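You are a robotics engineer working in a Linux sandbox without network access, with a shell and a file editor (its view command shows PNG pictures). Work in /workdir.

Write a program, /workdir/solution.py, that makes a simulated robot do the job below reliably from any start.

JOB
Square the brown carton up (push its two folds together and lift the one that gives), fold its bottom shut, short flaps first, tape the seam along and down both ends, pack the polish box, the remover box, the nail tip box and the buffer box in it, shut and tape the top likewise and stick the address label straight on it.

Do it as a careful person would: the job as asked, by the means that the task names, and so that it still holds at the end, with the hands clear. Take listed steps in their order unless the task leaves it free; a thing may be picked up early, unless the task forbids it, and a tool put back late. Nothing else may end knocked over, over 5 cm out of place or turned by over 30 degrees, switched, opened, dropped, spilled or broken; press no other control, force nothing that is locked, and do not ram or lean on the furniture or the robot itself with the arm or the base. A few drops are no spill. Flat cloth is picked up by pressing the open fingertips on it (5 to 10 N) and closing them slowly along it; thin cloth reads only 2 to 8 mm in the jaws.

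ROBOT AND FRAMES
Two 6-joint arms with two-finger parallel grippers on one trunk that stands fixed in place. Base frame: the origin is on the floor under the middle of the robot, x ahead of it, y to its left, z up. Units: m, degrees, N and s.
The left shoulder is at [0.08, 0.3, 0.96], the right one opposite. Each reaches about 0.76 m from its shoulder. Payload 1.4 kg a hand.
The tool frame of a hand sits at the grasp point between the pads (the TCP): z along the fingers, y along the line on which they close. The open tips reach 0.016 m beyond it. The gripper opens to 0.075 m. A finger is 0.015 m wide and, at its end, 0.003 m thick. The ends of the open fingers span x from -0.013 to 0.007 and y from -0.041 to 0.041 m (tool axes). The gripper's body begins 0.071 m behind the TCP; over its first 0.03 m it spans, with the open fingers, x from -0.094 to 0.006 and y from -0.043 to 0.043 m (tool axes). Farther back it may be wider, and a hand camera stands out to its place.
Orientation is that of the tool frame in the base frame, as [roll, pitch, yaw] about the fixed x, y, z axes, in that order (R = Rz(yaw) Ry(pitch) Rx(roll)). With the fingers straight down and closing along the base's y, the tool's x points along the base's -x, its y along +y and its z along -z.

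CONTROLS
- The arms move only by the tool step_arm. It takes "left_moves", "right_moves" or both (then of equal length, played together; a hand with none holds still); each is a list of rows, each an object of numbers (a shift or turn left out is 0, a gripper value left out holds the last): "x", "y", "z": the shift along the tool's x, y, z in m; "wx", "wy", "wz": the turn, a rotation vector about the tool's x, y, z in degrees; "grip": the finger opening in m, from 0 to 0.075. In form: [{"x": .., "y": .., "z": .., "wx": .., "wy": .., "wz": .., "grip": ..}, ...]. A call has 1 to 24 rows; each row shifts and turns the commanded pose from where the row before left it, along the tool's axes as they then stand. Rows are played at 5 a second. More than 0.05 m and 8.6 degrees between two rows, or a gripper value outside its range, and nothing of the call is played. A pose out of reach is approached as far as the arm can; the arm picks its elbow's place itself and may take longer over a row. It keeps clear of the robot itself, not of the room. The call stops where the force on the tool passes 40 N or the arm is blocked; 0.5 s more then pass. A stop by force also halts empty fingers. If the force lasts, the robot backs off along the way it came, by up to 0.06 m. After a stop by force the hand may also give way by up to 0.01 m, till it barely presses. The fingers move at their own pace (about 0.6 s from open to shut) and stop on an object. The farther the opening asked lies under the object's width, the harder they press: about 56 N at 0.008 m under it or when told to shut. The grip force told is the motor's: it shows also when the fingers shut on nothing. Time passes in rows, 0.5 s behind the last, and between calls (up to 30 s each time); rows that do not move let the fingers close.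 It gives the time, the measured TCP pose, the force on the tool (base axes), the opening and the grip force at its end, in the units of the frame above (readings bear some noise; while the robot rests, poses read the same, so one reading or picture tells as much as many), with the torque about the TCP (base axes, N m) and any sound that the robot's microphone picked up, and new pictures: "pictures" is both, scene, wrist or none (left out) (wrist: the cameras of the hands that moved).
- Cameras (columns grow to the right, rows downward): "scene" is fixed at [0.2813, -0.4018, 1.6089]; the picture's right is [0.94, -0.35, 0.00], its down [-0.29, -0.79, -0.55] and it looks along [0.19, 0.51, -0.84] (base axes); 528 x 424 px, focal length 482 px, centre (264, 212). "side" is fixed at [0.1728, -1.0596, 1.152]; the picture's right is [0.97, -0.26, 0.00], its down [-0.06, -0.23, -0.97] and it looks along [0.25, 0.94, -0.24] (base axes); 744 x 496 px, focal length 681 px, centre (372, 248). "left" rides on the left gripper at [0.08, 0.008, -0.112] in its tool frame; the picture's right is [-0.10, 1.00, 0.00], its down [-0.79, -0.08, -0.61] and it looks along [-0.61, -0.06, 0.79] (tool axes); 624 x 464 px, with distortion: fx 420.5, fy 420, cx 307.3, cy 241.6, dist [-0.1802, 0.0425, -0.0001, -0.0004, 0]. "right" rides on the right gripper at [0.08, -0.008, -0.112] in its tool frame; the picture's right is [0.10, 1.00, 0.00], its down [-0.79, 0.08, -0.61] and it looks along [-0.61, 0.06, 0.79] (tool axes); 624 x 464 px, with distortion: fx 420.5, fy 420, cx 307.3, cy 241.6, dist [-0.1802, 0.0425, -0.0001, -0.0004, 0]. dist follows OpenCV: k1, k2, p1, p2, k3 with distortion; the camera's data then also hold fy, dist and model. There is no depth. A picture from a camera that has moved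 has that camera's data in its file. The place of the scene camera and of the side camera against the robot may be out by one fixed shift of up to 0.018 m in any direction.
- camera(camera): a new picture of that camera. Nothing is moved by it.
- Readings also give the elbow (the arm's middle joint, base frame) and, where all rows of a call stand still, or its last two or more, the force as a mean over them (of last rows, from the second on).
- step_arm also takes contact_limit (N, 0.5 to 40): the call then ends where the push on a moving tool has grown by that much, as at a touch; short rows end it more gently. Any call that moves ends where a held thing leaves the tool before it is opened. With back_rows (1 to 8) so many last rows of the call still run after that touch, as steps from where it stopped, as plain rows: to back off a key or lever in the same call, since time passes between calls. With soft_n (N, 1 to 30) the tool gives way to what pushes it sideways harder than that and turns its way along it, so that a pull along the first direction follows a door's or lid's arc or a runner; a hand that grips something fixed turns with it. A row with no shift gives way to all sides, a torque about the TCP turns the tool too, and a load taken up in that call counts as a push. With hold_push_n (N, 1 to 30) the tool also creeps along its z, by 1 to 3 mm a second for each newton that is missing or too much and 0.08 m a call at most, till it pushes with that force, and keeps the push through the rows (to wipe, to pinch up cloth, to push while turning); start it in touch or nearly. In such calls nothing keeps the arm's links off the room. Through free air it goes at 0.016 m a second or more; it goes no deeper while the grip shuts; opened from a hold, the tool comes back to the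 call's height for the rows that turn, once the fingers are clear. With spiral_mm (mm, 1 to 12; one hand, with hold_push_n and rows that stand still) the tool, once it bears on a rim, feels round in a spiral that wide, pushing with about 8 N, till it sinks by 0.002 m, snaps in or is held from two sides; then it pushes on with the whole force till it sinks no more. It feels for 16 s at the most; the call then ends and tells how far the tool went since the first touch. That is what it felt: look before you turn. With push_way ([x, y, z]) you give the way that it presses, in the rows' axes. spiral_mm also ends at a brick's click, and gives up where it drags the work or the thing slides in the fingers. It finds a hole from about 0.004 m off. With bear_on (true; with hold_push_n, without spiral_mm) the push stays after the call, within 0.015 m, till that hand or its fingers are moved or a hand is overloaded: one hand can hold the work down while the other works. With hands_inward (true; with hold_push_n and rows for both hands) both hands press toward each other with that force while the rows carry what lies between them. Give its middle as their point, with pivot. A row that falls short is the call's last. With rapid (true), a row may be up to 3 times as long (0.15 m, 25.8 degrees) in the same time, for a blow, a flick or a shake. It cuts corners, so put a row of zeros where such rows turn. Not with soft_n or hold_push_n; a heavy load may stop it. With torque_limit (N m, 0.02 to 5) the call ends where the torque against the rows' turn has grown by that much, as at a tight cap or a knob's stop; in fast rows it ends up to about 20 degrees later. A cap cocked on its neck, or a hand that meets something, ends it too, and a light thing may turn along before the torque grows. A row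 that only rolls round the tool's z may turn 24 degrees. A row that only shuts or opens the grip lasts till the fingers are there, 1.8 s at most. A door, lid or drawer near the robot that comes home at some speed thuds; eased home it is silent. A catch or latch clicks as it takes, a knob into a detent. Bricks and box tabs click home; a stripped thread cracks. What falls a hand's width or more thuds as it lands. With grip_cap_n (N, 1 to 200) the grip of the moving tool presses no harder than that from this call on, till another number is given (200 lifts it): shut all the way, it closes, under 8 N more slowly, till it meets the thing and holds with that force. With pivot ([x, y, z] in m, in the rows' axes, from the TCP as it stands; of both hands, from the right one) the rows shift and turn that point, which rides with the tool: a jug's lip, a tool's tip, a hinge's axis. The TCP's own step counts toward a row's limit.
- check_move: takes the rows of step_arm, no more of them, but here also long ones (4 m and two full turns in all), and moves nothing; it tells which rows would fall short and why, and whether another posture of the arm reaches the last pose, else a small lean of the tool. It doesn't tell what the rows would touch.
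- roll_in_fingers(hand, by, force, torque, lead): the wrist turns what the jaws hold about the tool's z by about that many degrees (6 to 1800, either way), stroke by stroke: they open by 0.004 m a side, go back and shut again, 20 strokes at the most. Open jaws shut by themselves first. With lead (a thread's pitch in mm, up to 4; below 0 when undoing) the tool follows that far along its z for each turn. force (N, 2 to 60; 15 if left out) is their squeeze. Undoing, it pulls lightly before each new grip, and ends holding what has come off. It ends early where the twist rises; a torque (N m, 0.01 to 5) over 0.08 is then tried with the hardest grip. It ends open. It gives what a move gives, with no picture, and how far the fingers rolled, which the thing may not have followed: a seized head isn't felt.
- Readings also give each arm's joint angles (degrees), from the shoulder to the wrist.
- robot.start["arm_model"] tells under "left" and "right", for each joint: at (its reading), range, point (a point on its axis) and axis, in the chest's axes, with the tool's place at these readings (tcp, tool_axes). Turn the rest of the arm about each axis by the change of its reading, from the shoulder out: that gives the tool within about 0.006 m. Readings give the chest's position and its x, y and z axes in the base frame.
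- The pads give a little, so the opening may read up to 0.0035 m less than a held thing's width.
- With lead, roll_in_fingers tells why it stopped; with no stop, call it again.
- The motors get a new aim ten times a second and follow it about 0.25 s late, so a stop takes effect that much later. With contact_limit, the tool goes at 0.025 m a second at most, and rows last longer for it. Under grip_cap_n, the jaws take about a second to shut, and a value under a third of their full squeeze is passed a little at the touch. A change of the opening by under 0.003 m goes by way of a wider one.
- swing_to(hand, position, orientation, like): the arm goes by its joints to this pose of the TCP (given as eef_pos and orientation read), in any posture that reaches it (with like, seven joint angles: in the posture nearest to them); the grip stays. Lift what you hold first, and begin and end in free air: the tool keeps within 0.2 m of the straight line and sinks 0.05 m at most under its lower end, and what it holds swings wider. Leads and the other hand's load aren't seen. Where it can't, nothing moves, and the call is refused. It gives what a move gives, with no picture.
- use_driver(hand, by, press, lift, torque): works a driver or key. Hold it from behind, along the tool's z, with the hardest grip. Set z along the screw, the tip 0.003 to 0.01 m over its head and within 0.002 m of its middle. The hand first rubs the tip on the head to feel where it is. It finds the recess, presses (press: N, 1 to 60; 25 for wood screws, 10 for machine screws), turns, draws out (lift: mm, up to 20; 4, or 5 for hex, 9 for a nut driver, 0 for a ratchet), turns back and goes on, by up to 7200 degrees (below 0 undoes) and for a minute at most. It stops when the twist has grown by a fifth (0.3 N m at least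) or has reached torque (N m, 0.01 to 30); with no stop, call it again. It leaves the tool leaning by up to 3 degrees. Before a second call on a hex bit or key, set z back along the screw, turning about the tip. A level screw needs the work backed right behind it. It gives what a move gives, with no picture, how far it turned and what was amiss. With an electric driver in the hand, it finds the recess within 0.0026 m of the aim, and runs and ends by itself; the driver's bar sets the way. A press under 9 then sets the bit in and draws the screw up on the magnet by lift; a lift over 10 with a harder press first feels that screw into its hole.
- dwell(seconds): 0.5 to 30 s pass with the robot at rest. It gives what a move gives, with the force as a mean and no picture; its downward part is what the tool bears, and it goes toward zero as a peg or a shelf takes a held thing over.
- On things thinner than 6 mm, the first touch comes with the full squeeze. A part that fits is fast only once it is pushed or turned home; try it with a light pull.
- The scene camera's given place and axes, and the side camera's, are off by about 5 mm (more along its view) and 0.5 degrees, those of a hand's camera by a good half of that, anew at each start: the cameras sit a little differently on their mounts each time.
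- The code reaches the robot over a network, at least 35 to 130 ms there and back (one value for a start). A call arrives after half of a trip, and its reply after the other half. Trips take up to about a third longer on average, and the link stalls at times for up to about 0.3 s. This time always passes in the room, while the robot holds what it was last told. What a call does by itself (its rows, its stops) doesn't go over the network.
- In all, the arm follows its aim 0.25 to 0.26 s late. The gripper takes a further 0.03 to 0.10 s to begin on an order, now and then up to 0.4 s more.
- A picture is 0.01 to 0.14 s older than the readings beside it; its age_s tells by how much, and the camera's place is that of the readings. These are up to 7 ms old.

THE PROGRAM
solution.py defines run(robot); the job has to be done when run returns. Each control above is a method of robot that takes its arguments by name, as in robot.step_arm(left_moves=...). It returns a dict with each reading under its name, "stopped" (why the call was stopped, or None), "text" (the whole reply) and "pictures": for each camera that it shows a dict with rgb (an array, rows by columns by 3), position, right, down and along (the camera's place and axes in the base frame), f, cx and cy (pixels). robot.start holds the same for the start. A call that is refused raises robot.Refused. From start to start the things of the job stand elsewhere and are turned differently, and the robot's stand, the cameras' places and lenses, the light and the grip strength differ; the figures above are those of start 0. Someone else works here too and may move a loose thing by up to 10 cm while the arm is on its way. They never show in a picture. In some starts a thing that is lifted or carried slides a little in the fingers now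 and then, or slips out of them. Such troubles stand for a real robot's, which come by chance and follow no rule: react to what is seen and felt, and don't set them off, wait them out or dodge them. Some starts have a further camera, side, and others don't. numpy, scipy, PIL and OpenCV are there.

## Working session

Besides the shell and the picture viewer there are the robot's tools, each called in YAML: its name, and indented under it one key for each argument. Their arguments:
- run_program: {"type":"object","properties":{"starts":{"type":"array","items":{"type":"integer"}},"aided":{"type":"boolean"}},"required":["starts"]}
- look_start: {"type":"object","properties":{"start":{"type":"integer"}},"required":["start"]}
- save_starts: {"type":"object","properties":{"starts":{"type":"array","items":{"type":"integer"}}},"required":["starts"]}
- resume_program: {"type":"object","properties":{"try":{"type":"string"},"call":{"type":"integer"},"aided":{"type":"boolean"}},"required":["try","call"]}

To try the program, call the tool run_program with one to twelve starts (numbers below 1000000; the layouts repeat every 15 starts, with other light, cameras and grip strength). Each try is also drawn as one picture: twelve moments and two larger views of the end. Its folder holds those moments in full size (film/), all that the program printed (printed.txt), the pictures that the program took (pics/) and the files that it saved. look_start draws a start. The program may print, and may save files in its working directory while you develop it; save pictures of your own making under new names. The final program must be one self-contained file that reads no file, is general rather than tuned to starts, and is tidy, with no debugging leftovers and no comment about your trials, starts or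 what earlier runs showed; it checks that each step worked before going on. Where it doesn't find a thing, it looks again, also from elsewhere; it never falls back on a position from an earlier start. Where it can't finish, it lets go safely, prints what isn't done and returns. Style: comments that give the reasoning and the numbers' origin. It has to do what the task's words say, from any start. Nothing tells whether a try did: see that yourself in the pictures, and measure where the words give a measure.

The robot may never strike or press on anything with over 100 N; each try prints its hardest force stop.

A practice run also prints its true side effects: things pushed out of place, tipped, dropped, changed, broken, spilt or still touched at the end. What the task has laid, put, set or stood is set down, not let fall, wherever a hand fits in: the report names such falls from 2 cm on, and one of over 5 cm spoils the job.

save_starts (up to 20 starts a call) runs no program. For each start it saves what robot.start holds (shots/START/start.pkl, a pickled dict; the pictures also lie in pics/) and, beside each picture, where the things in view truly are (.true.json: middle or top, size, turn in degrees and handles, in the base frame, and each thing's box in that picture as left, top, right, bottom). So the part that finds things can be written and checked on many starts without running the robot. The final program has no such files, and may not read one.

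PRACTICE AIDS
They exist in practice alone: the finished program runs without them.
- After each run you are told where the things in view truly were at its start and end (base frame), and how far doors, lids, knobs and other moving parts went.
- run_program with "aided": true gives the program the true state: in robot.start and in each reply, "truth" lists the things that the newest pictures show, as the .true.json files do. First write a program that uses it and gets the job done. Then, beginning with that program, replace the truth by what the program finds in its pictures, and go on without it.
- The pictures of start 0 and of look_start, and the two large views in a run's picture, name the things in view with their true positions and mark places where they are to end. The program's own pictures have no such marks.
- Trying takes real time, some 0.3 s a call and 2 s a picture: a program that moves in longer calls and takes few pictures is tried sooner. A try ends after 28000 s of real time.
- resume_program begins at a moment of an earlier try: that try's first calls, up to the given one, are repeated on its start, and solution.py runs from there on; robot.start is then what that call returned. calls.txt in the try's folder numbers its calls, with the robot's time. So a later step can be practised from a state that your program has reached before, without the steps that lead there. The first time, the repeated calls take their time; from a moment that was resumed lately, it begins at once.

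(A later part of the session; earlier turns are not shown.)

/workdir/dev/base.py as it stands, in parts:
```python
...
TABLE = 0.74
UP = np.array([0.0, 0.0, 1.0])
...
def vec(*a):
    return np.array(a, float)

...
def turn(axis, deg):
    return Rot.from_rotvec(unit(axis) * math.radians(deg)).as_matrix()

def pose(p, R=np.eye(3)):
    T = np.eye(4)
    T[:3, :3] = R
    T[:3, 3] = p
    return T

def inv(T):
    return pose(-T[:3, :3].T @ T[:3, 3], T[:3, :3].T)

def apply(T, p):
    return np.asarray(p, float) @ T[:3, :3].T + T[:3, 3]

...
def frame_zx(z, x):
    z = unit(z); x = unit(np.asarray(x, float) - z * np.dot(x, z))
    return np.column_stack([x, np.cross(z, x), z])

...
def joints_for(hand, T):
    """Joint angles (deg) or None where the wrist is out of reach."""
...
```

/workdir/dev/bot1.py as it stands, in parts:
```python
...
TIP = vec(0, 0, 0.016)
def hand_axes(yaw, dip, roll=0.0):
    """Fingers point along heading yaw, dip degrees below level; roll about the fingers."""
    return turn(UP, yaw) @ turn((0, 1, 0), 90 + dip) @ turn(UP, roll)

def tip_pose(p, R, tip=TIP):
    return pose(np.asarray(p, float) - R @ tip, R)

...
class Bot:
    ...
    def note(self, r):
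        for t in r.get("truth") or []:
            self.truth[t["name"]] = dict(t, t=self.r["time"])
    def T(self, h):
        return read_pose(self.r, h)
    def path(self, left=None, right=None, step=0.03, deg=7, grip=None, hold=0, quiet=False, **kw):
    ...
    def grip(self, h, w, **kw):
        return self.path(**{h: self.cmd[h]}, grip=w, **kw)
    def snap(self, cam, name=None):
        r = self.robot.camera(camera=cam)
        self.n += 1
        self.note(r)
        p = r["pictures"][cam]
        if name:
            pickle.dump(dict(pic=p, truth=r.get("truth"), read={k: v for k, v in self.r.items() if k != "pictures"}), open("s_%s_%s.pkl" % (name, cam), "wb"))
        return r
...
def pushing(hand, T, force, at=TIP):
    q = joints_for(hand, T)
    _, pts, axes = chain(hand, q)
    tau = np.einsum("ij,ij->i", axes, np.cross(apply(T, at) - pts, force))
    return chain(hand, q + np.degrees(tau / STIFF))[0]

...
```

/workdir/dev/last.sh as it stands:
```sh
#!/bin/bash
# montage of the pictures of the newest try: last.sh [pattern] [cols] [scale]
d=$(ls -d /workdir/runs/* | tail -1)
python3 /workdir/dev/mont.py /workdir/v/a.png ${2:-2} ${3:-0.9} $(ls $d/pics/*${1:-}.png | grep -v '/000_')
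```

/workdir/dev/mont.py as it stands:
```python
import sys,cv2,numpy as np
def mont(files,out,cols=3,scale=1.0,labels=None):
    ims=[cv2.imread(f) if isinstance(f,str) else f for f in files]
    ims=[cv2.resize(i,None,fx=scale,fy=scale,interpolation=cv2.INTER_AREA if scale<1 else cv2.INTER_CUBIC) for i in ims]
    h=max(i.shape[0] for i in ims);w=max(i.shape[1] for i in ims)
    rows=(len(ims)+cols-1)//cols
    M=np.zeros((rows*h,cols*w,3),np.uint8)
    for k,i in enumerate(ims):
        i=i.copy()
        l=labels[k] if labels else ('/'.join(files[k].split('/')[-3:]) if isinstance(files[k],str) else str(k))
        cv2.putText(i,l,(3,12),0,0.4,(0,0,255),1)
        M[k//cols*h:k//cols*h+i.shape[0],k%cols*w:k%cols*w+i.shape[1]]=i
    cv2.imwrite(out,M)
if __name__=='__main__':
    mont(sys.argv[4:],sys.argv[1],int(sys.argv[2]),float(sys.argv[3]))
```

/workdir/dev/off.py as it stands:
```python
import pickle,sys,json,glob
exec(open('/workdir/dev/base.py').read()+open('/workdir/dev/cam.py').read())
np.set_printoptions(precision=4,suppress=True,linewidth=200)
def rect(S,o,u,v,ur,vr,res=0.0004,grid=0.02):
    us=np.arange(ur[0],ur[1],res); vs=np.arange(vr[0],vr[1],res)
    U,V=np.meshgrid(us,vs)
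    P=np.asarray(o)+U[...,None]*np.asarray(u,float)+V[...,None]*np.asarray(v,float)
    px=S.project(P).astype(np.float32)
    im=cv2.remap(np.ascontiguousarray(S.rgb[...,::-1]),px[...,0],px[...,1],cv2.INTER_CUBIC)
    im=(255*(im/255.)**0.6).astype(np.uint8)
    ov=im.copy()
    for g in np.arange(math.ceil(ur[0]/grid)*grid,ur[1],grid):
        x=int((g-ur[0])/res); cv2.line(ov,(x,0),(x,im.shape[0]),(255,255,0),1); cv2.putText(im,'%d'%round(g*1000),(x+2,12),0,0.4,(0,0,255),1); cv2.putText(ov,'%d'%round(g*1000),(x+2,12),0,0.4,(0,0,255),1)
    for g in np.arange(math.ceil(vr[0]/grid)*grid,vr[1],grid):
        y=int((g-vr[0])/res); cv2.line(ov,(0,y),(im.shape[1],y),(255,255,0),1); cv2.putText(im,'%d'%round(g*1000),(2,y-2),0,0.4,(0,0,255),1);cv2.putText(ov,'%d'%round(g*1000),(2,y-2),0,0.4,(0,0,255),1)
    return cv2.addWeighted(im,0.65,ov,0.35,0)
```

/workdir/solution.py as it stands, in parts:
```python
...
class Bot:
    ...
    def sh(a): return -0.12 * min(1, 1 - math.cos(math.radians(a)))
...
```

resume_program:
  try: "007_start0"
  call: 15
  aided: true

```text
start 0: the program crashed; ended at 32 s after 2 calls; force stops 2, the hardest at 40 N; side effects: order is still touched; picture: runs/010_start0/film.png
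truly, at the start (base frame, m): brown carton middle [0.474, 0.01, 0.742], turned -90.0 degrees; polish box middle [0.404, 0.431, 0.763], turned -95.0 degrees; brown carton inside top [0.432, 0.01, 0.818], turned -90.0 degrees; remover box middle [0.486, 0.424, 0.765], turned -95.0 degrees; nail tip box middle [0.394, 0.309, 0.757], turned -95.0 degrees; buffer box middle [0.476, 0.302, 0.759], turned -95.0 degrees; address label middle [0.59, 0.341, 0.821], turned -95.0 degrees; brown carton front bottom flap middle [0.388, 0.01, 0.742], turned to 0.0 degrees (shut 90.0, open 0.0); brown carton left bottom flap middle [0.392, 0.04, 0.748], turned to 0.0 degrees (shut 90.0, open 0.0); brown carton back bottom flap middle [0.388, -0.14, 0.751], turned to 0.0 degrees (shut 90.0, open 0.0); brown carton right bottom flap middle [0.392, -0.17, 0.744], turned to -0.0 degrees (shut 90.0, open 0.0); brown carton left wall middle [0.474, 0.04, 0.748], turned to 2.0 degrees (shut 90.0, open 0.0); brown carton back wall middle [0.475, -0.14, 0.751], turned to 178.0 degrees (shut 90.0, open 0.0); brown carton right wall middle [0.475, -0.17, 0.744], turned to 2.0 degrees (shut 90.0, open 0.0); green work board middle [0.524, 0.366, 0.743], turned -95.0 degrees; brown carton left top flap middle [0.557, 0.04, 0.748], turned to 0.0 degrees (shut 90.0, open 0.0)
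truly, at the end (base frame, m): brown carton middle [0.478, -0.034, 0.742], turned -91.0 degrees; polish box middle [0.404, 0.431, 0.763], turned -95.0 degrees; brown carton inside top [0.436, -0.033, 0.818], turned -91.0 degrees; remover box middle [0.486, 0.424, 0.765], turned -95.0 degrees; nail tip box middle [0.394, 0.309, 0.757], turned -95.0 degrees; buffer box middle [0.476, 0.302, 0.759], turned -95.0 degrees; address label middle [0.59, 0.341, 0.821], turned -95.0 degrees; brown carton left wall middle [0.479, -0.004, 0.748], turned to 2.0 degrees (shut 90.0, open 0.0); brown carton left top flap middle [0.561, -0.005, 0.748], turned to 0.0 degrees (shut 90.0, open 0.0); brown carton left bottom flap middle [0.396, -0.002, 0.748], turned to 0.1 degrees (shut 90.0, open 0.0); brown carton front top flap middle [0.565, -0.035, 0.742], turned to 0.4 degrees (shut 90.0, open 0.0); brown carton front bottom flap middle [0.392, -0.032, 0.742], turned to 0.3 degrees (shut 90.0, open 0.0); red tape gun middle [0.484, -0.362, 0.775], turned -1.0 degrees; brown carton right wall middle [0.475, -0.214, 0.744], turned to 2.0 degrees (shut 90.0, open 0.0); brown carton back wall middle [0.476, -0.184, 0.751], turned to 178.0 degrees (shut 90.0, open 0.0); brown carton right bottom flap middle [0.393, -0.212, 0.745], turned to 0.4 degrees (shut 90.0, open 0.0)
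truly, parts that move: brown carton front bottom flap turns from 90 (shut) to 0 (open) degrees: 0 at the start, 0 to 0.3 on the way, 0.3 at the end; brown carton left bottom flap turns from 90 (shut) to 0 (open) degrees: 0 at the start, 0 to 0.1 on the way, 0.1 at the end; brown carton back bottom flap turns from 90 (shut) to 0 (open) degrees: 0 at the start, 0 to 0 on the way, 0 at the end; brown carton right bottom flap turns from 90 (shut) to 0 (open) degrees: -0 at the start, -0 to 0.4 on the way, 0.4 at the end; brown carton left wall turns from 90 (shut) to 0 (open) degrees: 2 at the start, 2 to 6.5 on the way, 2 at the end; brown carton back wall turns from 90 (shut) to 0 (open) degrees: 178 at the start, 173.5 to 178 on the way, 178 at the end; brown carton right wall turns from 90 (shut) to 0 (open) degrees: 2 at the start, 2 to 6.5 on the way, 2 at the end; brown carton left top flap turns from 90 (shut) to 0 (open) degrees: 0 at the start, 0 to 0 on the way, 0 at the end
#1 L t=30 tip [0.482 0.088 0.74 ] err [ 3. 72. -2.] 13.7d F [1.0, 1.8, 3.4] w 0.0000 stopped in row 21 (left hand): the force on the tool passed its limit  
#1 R t=30 tip [ 0.476 -0.246  0.878] err [ -4. -29.  -3.] 5.6d F [0.5, 0.6, 0.5] w 0.0000 stopped in row 21 (left hand): the force on the tool passed its limit  
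     fbf=0 lbf=0 rbf=0 ftf=0 ltf=0 bw=178 lw=2 rw=2 | carton [0.481, -0.016, 0.742] -92.0 0 
#2 L t=32 tip [0.481 0.069 0.74 ] err [ 2. 73. -2.] 15.3d F [1.1, 2.7, 2.9] w 0.0000 stopped in row 8 (left hand): the force on the tool passed its limit a 
#2 R t=32 tip [ 0.48  -0.27   0.864] err [  1. -61. -18.] 4.5d F [0.1, 0.6, 0.3] w 0.0000 stopped in row 8 (left hand): the force on the tool passed its limit a 
    at 90 fbf=0 lbf=0 rbf=0 ftf=0 ltf=0 bw=178 lw=2 rw=2 | carton [0.478, -0.034, 0.742] -91.0 0 
Traceback (most recent call last):
  File "solution.py", line 233, in run
    b.path(right=[arc(a, -0.12) for a in np.linspace(top - 30, top, 4)], left=L(0.106 - 0.12, 0.001, min(62, top - 60), 2), step=0.012, hold=3, quiet=True); b.state("at %d" % top); print(b.r["right_mean force"], b.r["left_mean force"])
                                                                                                                                                                                           ~~~^^^^^^^^^^^^^^^^^^^^
KeyError: 'right_mean force'
```

```bash
cd /workdir; dev/last.sh "" 2 0.8
```

```text
ls: cannot access '/workdir/runs/010_start0/pics/*.png': No such file or directory
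Traceback (most recent call last):
  File "/workdir/dev/mont.py", line 15, in <module>
    mont(sys.argv[4:],sys.argv[1],int(sys.argv[2]),float(sys.argv[3]))
    ~~~~^^^^^^^^^^^^^^^^^^^^^^^^^^^^^^^^^^^^^^^^^^^^^^^^^^^^^^^^^^^^^^
  File "/workdir/dev/mont.py", line 5, in mont
    h=max(i.shape[0] for i in ims);w=max(i.shape[1] for i in ims)
ValueError: max() iterable argument is empty
```

View /workdir/v/a.png

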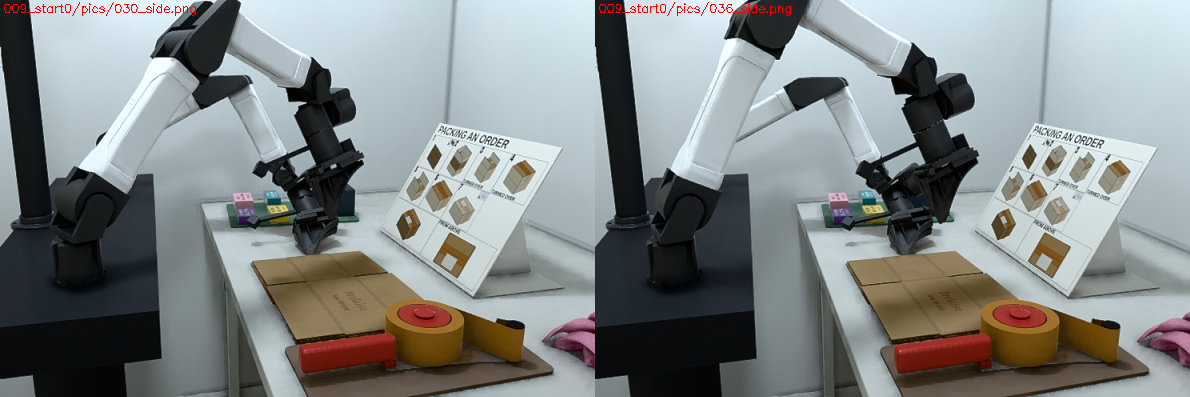

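```bash
cd /workdir; cat > dev/e2.py <<'E'

def run(robot):
    b = Bot(robot)
    C = pose((0.474, 0.010, TABLE), turn(UP, 0))   # x: tube axis, y: length
    X = vec(1, 0, 0)
    def L(y, z, lean, f=0, d=0): return pushing("left", C @ tip_pose((0, y, z), turn(X, -lean) @ hand_axes(0, 84)), C[:3, :3] @ vec(0, -f, -d))
    def R(y, z, lean, f=0): return pushing("right", C @ tip_pose((0, y, z), turn(X, lean) @ hand_axes(0, 84 - 100 * max(0, z - 0.02))), C[:3, :3] @ vec(0, f, 0))
    def at(h): return apply(inv(C), apply(b.T(h), TIP))
    b.cmd = dict(left=L(0.106, 0, 28, 26, 2), right=R(-0.258, 0.014, -3, 26))
    def arc(a, s, f, r=0.15): return R(s - 0.108 - r * math.cos(math.radians(a)), r * math.sin(math.radians(a)) - 0.003, -3 - a * 0.1, f)
    print(at("left"), at("right"))
    for a, f in ((6.5, 26), (8, 26), (10, 24), (12, 22), (15, 18), (20, 14), (25, 11), (30, 8), (40, 6), (50, 5), (60, 4), (75, 3.5), (90, 3)):
        b.path(right=arc(a, 0, f), left=L(0.106, 0.0, 28, f, 2), step=0.012, hold=2, quiet=True)
        print(a, f, at("left"), at("right"), b.r["left_mean force"], b.r["right_mean force"], b.truth["brown carton left wall"]["now"], b.truth["brown carton"]["tilt"])
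        if b.truth["brown carton left wall"]["now"] < 3: break
E
cat dev/base.py dev/cam.py dev/bot1.py dev/e2.py > solution.py
```

```text
(no output)
```

resume_program:
  try: "007_start0"
  call: 15
  aided: true

```text
start 0: the program ran to its end; ended at 43 s after 13 calls; force stops 0; side effects: order right is still touched; order left is still touched; picture: runs/011_start0/film.png
truly, at the start (base frame, m): brown carton middle [0.474, 0.01, 0.742], turned -90.0 degrees; polish box middle [0.404, 0.431, 0.763], turned -95.0 degrees; brown carton inside top [0.432, 0.01, 0.818], turned -90.0 degrees; remover box middle [0.486, 0.424, 0.765], turned -95.0 degrees; nail tip box middle [0.394, 0.309, 0.757], turned -95.0 degrees; buffer box middle [0.476, 0.302, 0.759], turned -95.0 degrees; address label middle [0.59, 0.341, 0.821], turned -95.0 degrees; brown carton front bottom flap middle [0.388, 0.01, 0.742], turned to 0.0 degrees (shut 90.0, open 0.0); brown carton left bottom flap middle [0.392, 0.04, 0.748], turned to 0.0 degrees (shut 90.0, open 0.0); brown carton back bottom flap middle [0.388, -0.14, 0.751], turned to 0.0 degrees (shut 90.0, open 0.0); brown carton right bottom flap middle [0.392, -0.17, 0.744], turned to -0.0 degrees (shut 90.0, open 0.0); brown carton left wall middle [0.474, 0.04, 0.748], turned to 2.0 degrees (shut 90.0, open 0.0); brown carton back wall middle [0.475, -0.14, 0.751], turned to 178.0 degrees (shut 90.0, open 0.0); brown carton right wall middle [0.475, -0.17, 0.744], turned to 2.0 degrees (shut 90.0, open 0.0); green work board middle [0.524, 0.366, 0.743], turned -95.0 degrees; brown carton left top flap middle [0.557, 0.04, 0.748], turned to 0.0 degrees (shut 90.0, open 0.0)
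truly, at the end (base frame, m): brown carton middle [0.477, 0.01, 0.743], turned -91.0 degrees; polish box middle [0.404, 0.431, 0.763], turned -95.0 degrees; brown carton inside top [0.435, 0.01, 0.82], turned -91.0 degrees; remover box middle [0.486, 0.424, 0.765], turned -95.0 degrees; nail tip box middle [0.394, 0.309, 0.757], turned -95.0 degrees; buffer box middle [0.476, 0.302, 0.759], turned -95.0 degrees; address label middle [0.59, 0.341, 0.821], turned -95.0 degrees; brown carton left wall middle [0.478, 0.121, 0.821], turned to 93.6 degrees (shut 90.0, open 0.0); brown carton right wall middle [0.475, -0.093, 0.819], turned to 93.6 degrees (shut 90.0, open 0.0); brown carton left bottom flap middle [0.396, 0.122, 0.821], turned to 0.0 degrees (shut 90.0, open 0.0); brown carton left top flap middle [0.561, 0.12, 0.821], turned to 0.0 degrees (shut 90.0, open 0.0); brown carton back wall middle [0.477, 0.018, 0.897], turned to 86.4 degrees (shut 90.0, open 0.0); brown carton right bottom flap middle [0.393, -0.091, 0.818], turned to -0.0 degrees (shut 90.0, open 0.0); brown carton right top flap middle [0.557, -0.094, 0.818], turned to -0.0 degrees (shut 90.0, open 0.0); brown carton back bottom flap middle [0.39, 0.019, 0.897], turned to 0.0 degrees (shut 90.0, open 0.0); brown carton back top flap middle [0.563, 0.017, 0.897], turned to 0.0 degrees (shut 90.0, open 0.0)
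truly, parts that move: brown carton front bottom flap turns from 90 (shut) to 0 (open) degrees: 0 at the start, 0 to 0.2 on the way, 0.2 at the end; brown carton left bottom flap turns from 90 (shut) to 0 (open) degrees: 0 at the start, 0 to 0 on the way, 0 at the end; brown carton back bottom flap turns from 90 (shut) to 0 (open) degrees: 0 at the start, 0 to 0 on the way, 0 at the end; brown carton right bottom flap turns from 90 (shut) to 0 (open) degrees: -0 at the start, -0 to -0 on the way, -0 at the end; brown carton left wall turns from 90 (shut) to 0 (open) degrees: 2 at the start, 2 to 93.6 on the way, 93.6 at the end; brown carton back wall turns from 90 (shut) to 0 (open) degrees: 178 at the start, 86.4 to 178 on the way, 86.4 at the end; brown carton right wall turns from 90 (shut) to 0 (open) degrees: 2 at the start, 2 to 93.6 on the way, 93.6 at the end; brown carton left top flap turns from 90 (shut) to 0 (open) degrees: 0 at the start, 0 to 0 on the way, 0 at the end
[0.0027 0.0987 0.0025] [ 0.0002 -0.2471  0.0135]
6.5 26 [0.0027 0.0988 0.0025] [ 0.0015 -0.2465  0.0147] [-1.21, 21.19, -0.35] [-1.82, -22.32, 2.36] 7.2 0
8 26 [0.0028 0.0988 0.0025] [ 0.0021 -0.2461  0.0163] [-1.13, 21.34, -0.23] [0.03, -22.04, 1.57] 7.6 0
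10 24 [0.0026 0.0992 0.0016] [ 0.0019 -0.2458  0.0219] [0.04, 20.23, 2.02] [0.24, -20.0, 1.37] 9.6 0
12 22 [0.0022 0.0997 0.0018] [ 0.0021 -0.2454  0.0269] [2.45, 17.21, 1.86] [1.47, -17.98, 1.14] 11.6 0
15 18 [0.0022 0.1007 0.0012] [ 0.0022 -0.2451  0.0355] [2.4, 14.53, 1.76] [2.03, -14.75, 1.0] 15.0 0
20 14 [0.0021 0.1019 0.0008] [ 0.0022 -0.2431  0.047 ] [-1.39, 11.25, 1.32] [1.32, -11.21, 1.19] 19.7 0
25 11 [0.0023 0.1028 0.0004] [ 0.0025 -0.239   0.0591] [0.64, 8.52, 2.89] [1.2, -8.59, 0.93] 24.6 0
30 8 [0.0026 0.1035 0.0002] [ 0.0018 -0.2349  0.0695] [-0.91, 6.86, 2.19] [1.43, -6.26, 1.09] 29.1 0
40 6 [0.0025 0.1042 0.0001] [ 0.001  -0.2217  0.0906] [1.06, 4.71, 3.23] [1.12, -5.3, 1.1] 38.8 0
50 5 [0.0026 0.1045 0.0001] [ 0.0007 -0.2045  0.1105] [1.29, 3.78, 2.6] [1.82, -4.71, 2.14] 49.3 0
60 4 [ 0.0029  0.1051 -0.    ] [ 0.0015 -0.1826  0.1278] [-0.6, 2.65, 1.56] [-1.91, -3.58, 0.94] 60.5 0
75 3.5 [ 0.0028  0.105  -0.0001] [ 0.0019 -0.1468  0.1433] [1.56, 3.2, 2.66] [-1.94, -3.85, 3.52] 76.2 0
90 3 [ 0.0029  0.1052 -0.    ] [ 0.0024 -0.104   0.1491] [-0.89, 2.63, 1.03] [-1.78, -2.75, 1.93] 93.6 1
```

```bash
cd /workdir; cat > dev/e2.py <<'E'

def run(robot):
    b = Bot(robot)
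    C = pose((0.474, 0.010, TABLE), turn(UP, 0))   # x: tube axis, y: length
    X = vec(1, 0, 0)
    def L(y, z, lean, f=0, d=0): return pushing("left", C @ tip_pose((0, y, z), turn(X, -lean) @ hand_axes(0, 84)), C[:3, :3] @ vec(0, -f, -d))
    def R(y, z, lean, f=0): return pushing("right", C @ tip_pose((0, y, z), turn(X, lean) @ hand_axes(0, 84 - 100 * max(0, z - 0.02))), C[:3, :3] @ vec(0, f, 0))
    def at(h): return apply(inv(C), apply(b.T(h), TIP))
    def arc(a, s, f, r=0.15): return R(s - 0.108 - r * math.cos(math.radians(a)), r * math.sin(math.radians(a)) - 0.003, -3 - a * 0.1, f)
    b.cmd = dict(left=L(0.106, 0, 28, 3, 2), right=arc(90, 0, 3))
    def show(t): print(t, b.r.get("left_mean force"), b.r.get("right_mean force"), b.truth["brown carton left wall"]["now"], b.truth["brown carton"]["tilt"])
    s = -0.1
    b.path(right=arc(90, s, 3), left=L(0.106 + s, 0.002, 35, 3), step=0.012, hold=2, quiet=True); show("shift")
    prev = 90
    for top in (90, 102, 114, 124):
        b.path(right=[arc(a, s, 3) for a in np.linspace(prev, top, 4)], left=L(0.106 + s, 0.0, min(62, top - 55), 3, 1), step=0.012, hold=3, quiet=True); show("at %d" % top)
        if top == 124: b.snap("side")
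        prev = top - 42
        b.path(right=[arc(a, s, 2) for a in np.linspace(top, prev, 5)], step=0.012, hold=2, quiet=True); show("released")
    b.snap("side")
    for i in range(2):
        b.r = robot.dwell(seconds=10); b.note(b.r); show("dwell")
E
cat dev/base.py dev/cam.py dev/bot1.py dev/e2.py > solution.py
```

```text
(no output)
```

resume_program:
  try: "011_start0"
  call: 28
  aided: true

```text
start 0: the program ran to its end; ended at 95 s after 13 calls; force stops 0; side effects: order right is still touched; order left is still touched; picture: runs/012_start0/film.png
truly, at the start (base frame, m): brown carton middle [0.474, 0.01, 0.742], turned -90.0 degrees; polish box middle [0.404, 0.431, 0.763], turned -95.0 degrees; brown carton inside top [0.432, 0.01, 0.818], turned -90.0 degrees; remover box middle [0.486, 0.424, 0.765], turned -95.0 degrees; nail tip box middle [0.394, 0.309, 0.757], turned -95.0 degrees; buffer box middle [0.476, 0.302, 0.759], turned -95.0 degrees; address label middle [0.59, 0.341, 0.821], turned -95.0 degrees; brown carton front bottom flap middle [0.388, 0.01, 0.742], turned to 0.0 degrees (shut 90.0, open 0.0); brown carton left bottom flap middle [0.392, 0.04, 0.748], turned to 0.0 degrees (shut 90.0, open 0.0); brown carton back bottom flap middle [0.388, -0.14, 0.751], turned to 0.0 degrees (shut 90.0, open 0.0); brown carton right bottom flap middle [0.392, -0.17, 0.744], turned to -0.0 degrees (shut 90.0, open 0.0); brown carton left wall middle [0.474, 0.04, 0.748], turned to 2.0 degrees (shut 90.0, open 0.0); brown carton back wall middle [0.475, -0.14, 0.751], turned to 178.0 degrees (shut 90.0, open 0.0); brown carton right wall middle [0.475, -0.17, 0.744], turned to 2.0 degrees (shut 90.0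, open 0.0); green work board middle [0.524, 0.366, 0.743], turned -95.0 degrees; brown carton left top flap middle [0.557, 0.04, 0.748], turned to 0.0 degrees (shut 90.0, open 0.0)
truly, at the end (base frame, m): brown carton middle [0.472, -0.087, 0.742], turned -91.0 degrees; polish box middle [0.404, 0.431, 0.763], turned -95.0 degrees; remover box middle [0.486, 0.424, 0.765], turned -95.0 degrees; nail tip box middle [0.394, 0.309, 0.757], turned -95.0 degrees; address label middle [0.59, 0.341, 0.821], turned -95.0 degrees; brown carton left wall middle [0.474, 0.014, 0.82], turned to 85.5 degrees (shut 90.0, open 0.0); brown carton right wall middle [0.47, -0.2, 0.818], turned to 85.5 degrees (shut 90.0, open 0.0); brown carton left bottom flap middle [0.392, 0.016, 0.82], turned to 0.0 degrees (shut 90.0, open 0.0); brown carton back wall middle [0.472, -0.099, 0.895], turned to 94.5 degrees (shut 90.0, open 0.0); brown carton left top flap middle [0.556, 0.012, 0.82], turned to 0.5 degrees (shut 90.0, open 0.0); brown carton right bottom flap middle [0.387, -0.198, 0.818], turned to -0.0 degrees (shut 90.0, open 0.0); brown carton right top flap middle [0.552, -0.201, 0.818], turned to -0.0 degrees (shut 90.0, open 0.0); brown carton back bottom flap middle [0.385, -0.097, 0.895], turned to 0.0 degrees (shut 90.0, open 0.0); brown carton back top flap middle [0.558, -0.101, 0.895], turned to 0.0 degrees (shut 90.0, open 0.0); brown carton front bottom flap middle [0.386, -0.085, 0.742], turned to 0.2 degrees (shut 90.0, open 0.0); red tape gun middle [0.484, -0.354, 0.775], turned 0.0 degrees
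truly, parts that move: brown carton front bottom flap turns from 90 (shut) to 0 (open) degrees: 0 at the start, 0 to 0.2 on the way, 0.2 at the end; brown carton left bottom flap turns from 90 (shut) to 0 (open) degrees: 0 at the start, 0 to 0 on the way, 0 at the end; brown carton back bottom flap turns from 90 (shut) to 0 (open) degrees: 0 at the start, 0 to 0 on the way, 0 at the end; brown carton right bottom flap turns from 90 (shut) to 0 (open) degrees: -0 at the start, -0 to -0 on the way, -0 at the end; brown carton left wall turns from 90 (shut) to 0 (open) degrees: 2 at the start, 2 to 128.1 on the way, 85.5 at the end; brown carton back wall turns from 90 (shut) to 0 (open) degrees: 178 at the start, 51.9 to 178 on the way, 94.5 at the end; brown carton right wall turns from 90 (shut) to 0 (open) degrees: 2 at the start, 2 to 128.1 on the way, 85.5 at the end; brown carton left top flap turns from 90 (shut) to 0 (open) degrees: 0 at the start, 0 to 0.5 on the way, 0.5 at the end
shift [-1.17, 1.92, -0.77] [1.88, -0.29, 0.43] 95.0 1
at 90 [1.01, 1.84, 0.82] [1.04, -0.16, 0.36] 94.3 1
released [0.82, 0.61, 0.21] [0.73, -0.58, 1.27] 51.4 0
at 102 [-0.08, 1.33, 0.46] [0.13, -1.0, 0.4] 105.2 0
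released [-0.07, 0.73, 0.48] [1.26, -0.32, 0.77] 62.1 0
at 114 [0.07, 1.24, 0.36] [-2.25, -2.45, -0.12] 117.2 1
released [0.23, 0.96, 0.91] [1.76, 0.57, -0.09] 75.2 0
at 124 [1.15, 0.51, 0.42] [-1.89, -2.54, 0.24] 128.1 1
released [1.05, 0.49, 0.74] [1.76, 0.49, 0.71] 85.7 0
dwell [0.89, 0.42, 0.39] [1.21, 0.41, 0.08] 85.6 0
dwell [0.72, 0.44, 0.32] [0.66, 0.25, 0.0] 85.5 0
```

```bash
cd /workdir; dev/last.sh "" 2 0.8
```

```text
(no output)
```

View /workdir/v/a.png

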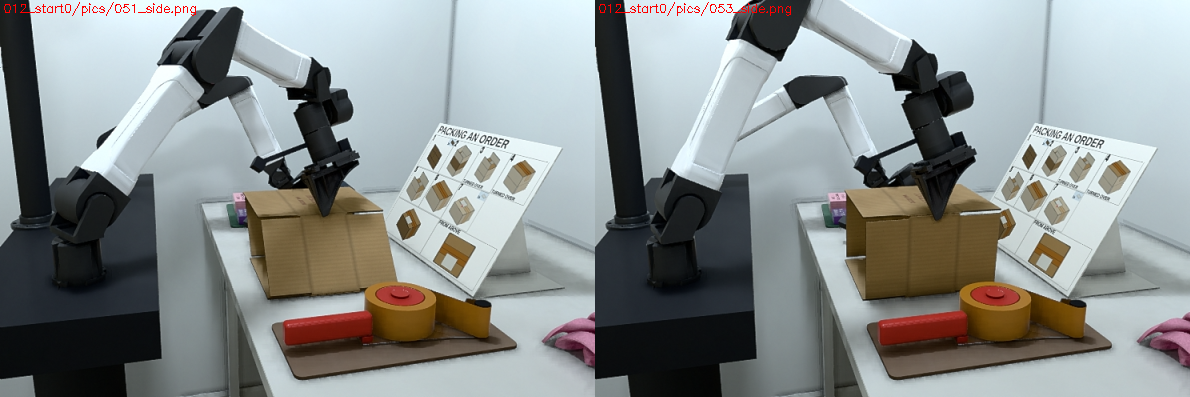

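```bash
cd /workdir
cat > dev/e3.py <<'E'

ROLLER = vec(0.235, -0.032, 0)
def gun_pose(p, heading, phi):
    """roller centre at p, travelling along heading, handle leaning phi from upright toward travel"""
    d = turn(UP, heading)[:, 0]
    g = -(math.cos(math.radians(phi)) * UP + math.sin(math.radians(phi)) * d)
    R = frame_zx(np.cross(UP, d), g)
    return tip_pose(p, R, ROLLER)

def run(robot):
    b = Bot(robot)
    G0 = pose((0.39, -0.372, 0.775))
    T0 = pose((0.425, -0.372, 0.772), hand_axes(0, 45))
    def up(T, z): return pose(T[:3, 3] + UP * z, T[:3, :3])
    b.path(right=up(T0, 0.07), left=tip_pose((0.45, 0.02, 0.77), hand_axes(-60, 75)), grip=dict(right=0.06))
    b.snap("right")
    b.path(left=tip_pose((0.45, 0.02, 0.73), hand_axes(-60, 75)), contact_limit=5, step=0.004)
    b.path(left=pushing("left", b.T("left"), vec(0, 0, -14)))
    b.path(right=T0, step=0.01)
    b.grip("right", 0.0)
    b.snap("right", "grip")
    b.path(right=up(T0, 0.08), step=0.01, hold=3); print(b.r["right_mean force"], b.r["right_wrist_torque"], b.r["right_grasp_force"])
    b.snap("right", "lift"); print(b.truth["red tape gun"])
    H = inv(G0) @ T0
    def G(x, z, phi): return gun_pose((x, -0.15, z), 180, phi) @ H
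    b.path(right=[up(T0, 0.15), G(0.57, 0.82, 35)]); 
    b.snap("right", "up"); b.snap("side"); print(b.truth["red tape gun"])
    b.path(right=G(0.57, 0.73, 35), contact_limit=4, step=0.004); print(b.truth["red tape gun"])
    b.snap("left"); b.snap("side")
E
cat dev/base.py dev/cam.py dev/bot1.py dev/e3.py > solution.py; python3 -c "
exec(open('solution.py').read())
G0 = pose((0.39, -0.372, 0.775));T0 = pose((0.425, -0.372, 0.772), hand_axes(0, 45));H = inv(G0) @ T0
print(joints_for('right',T0))
for x,phi in ((.57,35),(.57,10),(.4,35),(.4,0),(.35,-20),(.3,-45)): print(joints_for('right',gun_pose((x,-0.15,0.765),180,phi)@H))
"
```

```text
[-14.4906  23.9452 144.1774 -32.1966  79.8088 -10.3563]
[  0.6726  20.4472 114.1031   9.9043  45.3884  90.7739]
[ 0.5087 51.2932 52.3918 65.8152 45.0905 90.7073]
[  1.2386 -16.3573 152.5849   7.7765  45.7193  91.4173]
[ 0.6724 24.6525 96.2802 58.3949 45.0039 90.9509]
[ 0.5984 42.4209 75.5341 81.4797 44.7981 90.7981]
[  0.5378  70.9611  43.8835 109.7713  44.621   90.5414]
```

run_program:
  starts: [0]
  aided: true

```text
start 0: the program ran to its end; ended at 20 s after 15 calls; force stops 0; side effects: order gun is still touched; order left bottom is still touched; picture: runs/013_start0/film.png
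truly, at the start (base frame, m): brown carton middle [0.474, 0.01, 0.742], turned -90.0 degrees; polish box middle [0.404, 0.431, 0.763], turned -95.0 degrees; brown carton inside top [0.432, 0.01, 0.818], turned -90.0 degrees; remover box middle [0.486, 0.424, 0.765], turned -95.0 degrees; nail tip box middle [0.394, 0.309, 0.757], turned -95.0 degrees; buffer box middle [0.476, 0.302, 0.759], turned -95.0 degrees; address label middle [0.59, 0.341, 0.821], turned -95.0 degrees; brown carton front bottom flap middle [0.388, 0.01, 0.742], turned to 0.0 degrees (shut 90.0, open 0.0); brown carton left bottom flap middle [0.392, 0.04, 0.748], turned to 0.0 degrees (shut 90.0, open 0.0); brown carton back bottom flap middle [0.388, -0.14, 0.751], turned to 0.0 degrees (shut 90.0, open 0.0); brown carton right bottom flap middle [0.392, -0.17, 0.744], turned to -0.0 degrees (shut 90.0, open 0.0); brown carton left wall middle [0.474, 0.04, 0.748], turned to 2.0 degrees (shut 90.0, open 0.0); brown carton back wall middle [0.475, -0.14, 0.751], turned to 178.0 degrees (shut 90.0, open 0.0); brown carton right wall middle [0.475, -0.17, 0.744], turned to 2.0 degrees (shut 90.0, open 0.0); green work board middle [0.524, 0.366, 0.743], turned -95.0 degrees; brown carton left top flap middle [0.557, 0.04, 0.748], turned to 0.0 degrees (shut 90.0, open 0.0)
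truly, at the end (base frame, m): brown carton middle [0.474, 0.01, 0.742], turned -90.0 degrees; polish box middle [0.404, 0.431, 0.763], turned -95.0 degrees; brown carton inside top [0.432, 0.01, 0.818], turned -90.0 degrees; remover box middle [0.486, 0.424, 0.765], turned -95.0 degrees; nail tip box middle [0.394, 0.309, 0.757], turned -95.0 degrees; buffer box middle [0.476, 0.302, 0.759], turned -95.0 degrees; address label middle [0.59, 0.341, 0.821], turned -95.0 degrees; brown carton left wall middle [0.474, 0.04, 0.748], turned to 2.0 degrees (shut 90.0, open 0.0); brown carton left bottom flap middle [0.392, 0.04, 0.748], turned to 0.3 degrees (shut 90.0, open 0.0); brown carton front bottom flap middle [0.388, 0.01, 0.742], turned to 0.0 degrees (shut 90.0, open 0.0); red tape gun middle [0.53, -0.148, 0.909], turned -4.0 degrees; brown carton left top flap middle [0.557, 0.04, 0.748], turned to 0.0 degrees (shut 90.0, open 0.0); brown carton front top flap middle [0.561, 0.01, 0.742], turned to -0.0 degrees (shut 90.0, open 0.0); brown carton back wall middle [0.474, -0.14, 0.751], turned to 178.0 degrees (shut 90.0, open 0.0); brown carton back bottom flap middle [0.388, -0.14, 0.751], turned to 0.0 degrees (shut 90.0, open 0.0); brown carton right wall middle [0.474, -0.17, 0.744], turned to 2.0 degrees (shut 90.0, open 0.0)
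truly, parts that move: brown carton front bottom flap turns from 90 (shut) to 0 (open) degrees: 0 at the start, 0 to 0 on the way, 0 at the end; brown carton left bottom flap turns from 90 (shut) to 0 (open) degrees: 0 at the start, 0 to 0.4 on the way, 0.3 at the end; brown carton back bottom flap turns from 90 (shut) to 0 (open) degrees: 0 at the start, 0 to 0 on the way, 0 at the end; brown carton right bottom flap turns from 90 (shut) to 0 (open) degrees: -0 at the start, -0 to -0 on the way, -0 at the end; brown carton left wall turns from 90 (shut) to 0 (open) degrees: 2 at the start, 2 to 2 on the way, 2 at the end; brown carton back wall turns from 90 (shut) to 0 (open) degrees: 178 at the start, 178 to 178 on the way, 178 at the end; brown carton right wall turns from 90 (shut) to 0 (open) degrees: 2 at the start, 2 to 2 on the way, 2 at the end; brown carton left top flap turns from 90 (shut) to 0 (open) degrees: 0 at the start, 0 to 0 on the way, 0 at the end
#1 L t=3 tip [0.45  0.023 0.772] err [0. 3. 2.] 0.4d F [-1.8, 0.6, 0.1] w 0.0750  
#1 R t=3 tip [ 0.435 -0.373  0.832] err [-2. -1.  2.] 0.4d F [-0.5, -0.1, 1.0] w 0.0599  
#3 L t=5 tip [0.45  0.021 0.753] err [ 0.  1. 23.] 0.2d F [-1.4, 0.9, 1.7] w 0.0750 stopped in row 7 (left hand): the force on the tool changed by as much 
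#4 L t=6 tip [0.448 0.021 0.751] err [ 9. -7.  9.] 2.7d F [2.3, -0.5, 10.5] w 0.0747  
#5 R t=8 tip [ 0.435 -0.373  0.763] err [-2. -1.  2.] 0.4d F [0.4, -0.3, 0.9] w 0.0599  
#6 R t=9 tip [ 0.435 -0.373  0.763] err [-2. -1.  3.] 0.4d F [-2.4, -0.6, 4.2] w 0.0223  
#8 R t=12 tip [ 0.419 -0.371  0.831] err [-16.   1.  -9.] 4.1d F [0.2, -0.5, -4.7] w 0.0216  
[0.05, -0.32, -5.39] [-0.08, 0.36, -0.01] 56.2
{'name': 'red tape gun', 'centre': [0.468, -0.356, 0.837], 'size': [0.307, 0.125, 0.058], 'yaw': -1.0, 'tilt': 5, 'foot_top_z': [0.794, 0.879], 'handles': [[0.374, -0.372, 0.845]], 't': 12.3}
#10 R t=17 tip [ 0.483 -0.14   0.981] err [ -4.  -4. -11.] 4.4d F [1.6, -0.8, -4.3] w 0.0216  
{'name': 'red tape gun', 'centre': [0.524, -0.15, 0.944], 'size': [0.307, 0.125, 0.058], 'yaw': -6.0, 'tilt': 87, 'foot_top_z': [0.78, 1.108], 'handles': [[0.459, -0.145, 1.013]], 't': 16.6}
#13 R t=20 tip [ 0.488 -0.141  0.942] err [ 0. -5. 39.] 2.1d F [-1.7, 0.8, -0.6] w 0.0216 stopped in row 14 (right hand): the force on the tool changed by as mu 
{'name': 'red tape gun', 'centre': [0.53, -0.148, 0.909], 'size': [0.307, 0.125, 0.058], 'yaw': -4.0, 'tilt': 88, 'foot_top_z': [0.747, 1.071], 'handles': [[0.462, -0.144, 0.974]], 't': 20.0}
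```

```bash
cd /workdir; dev/last.sh "" 3 0.8
```

```text
(no output)
```

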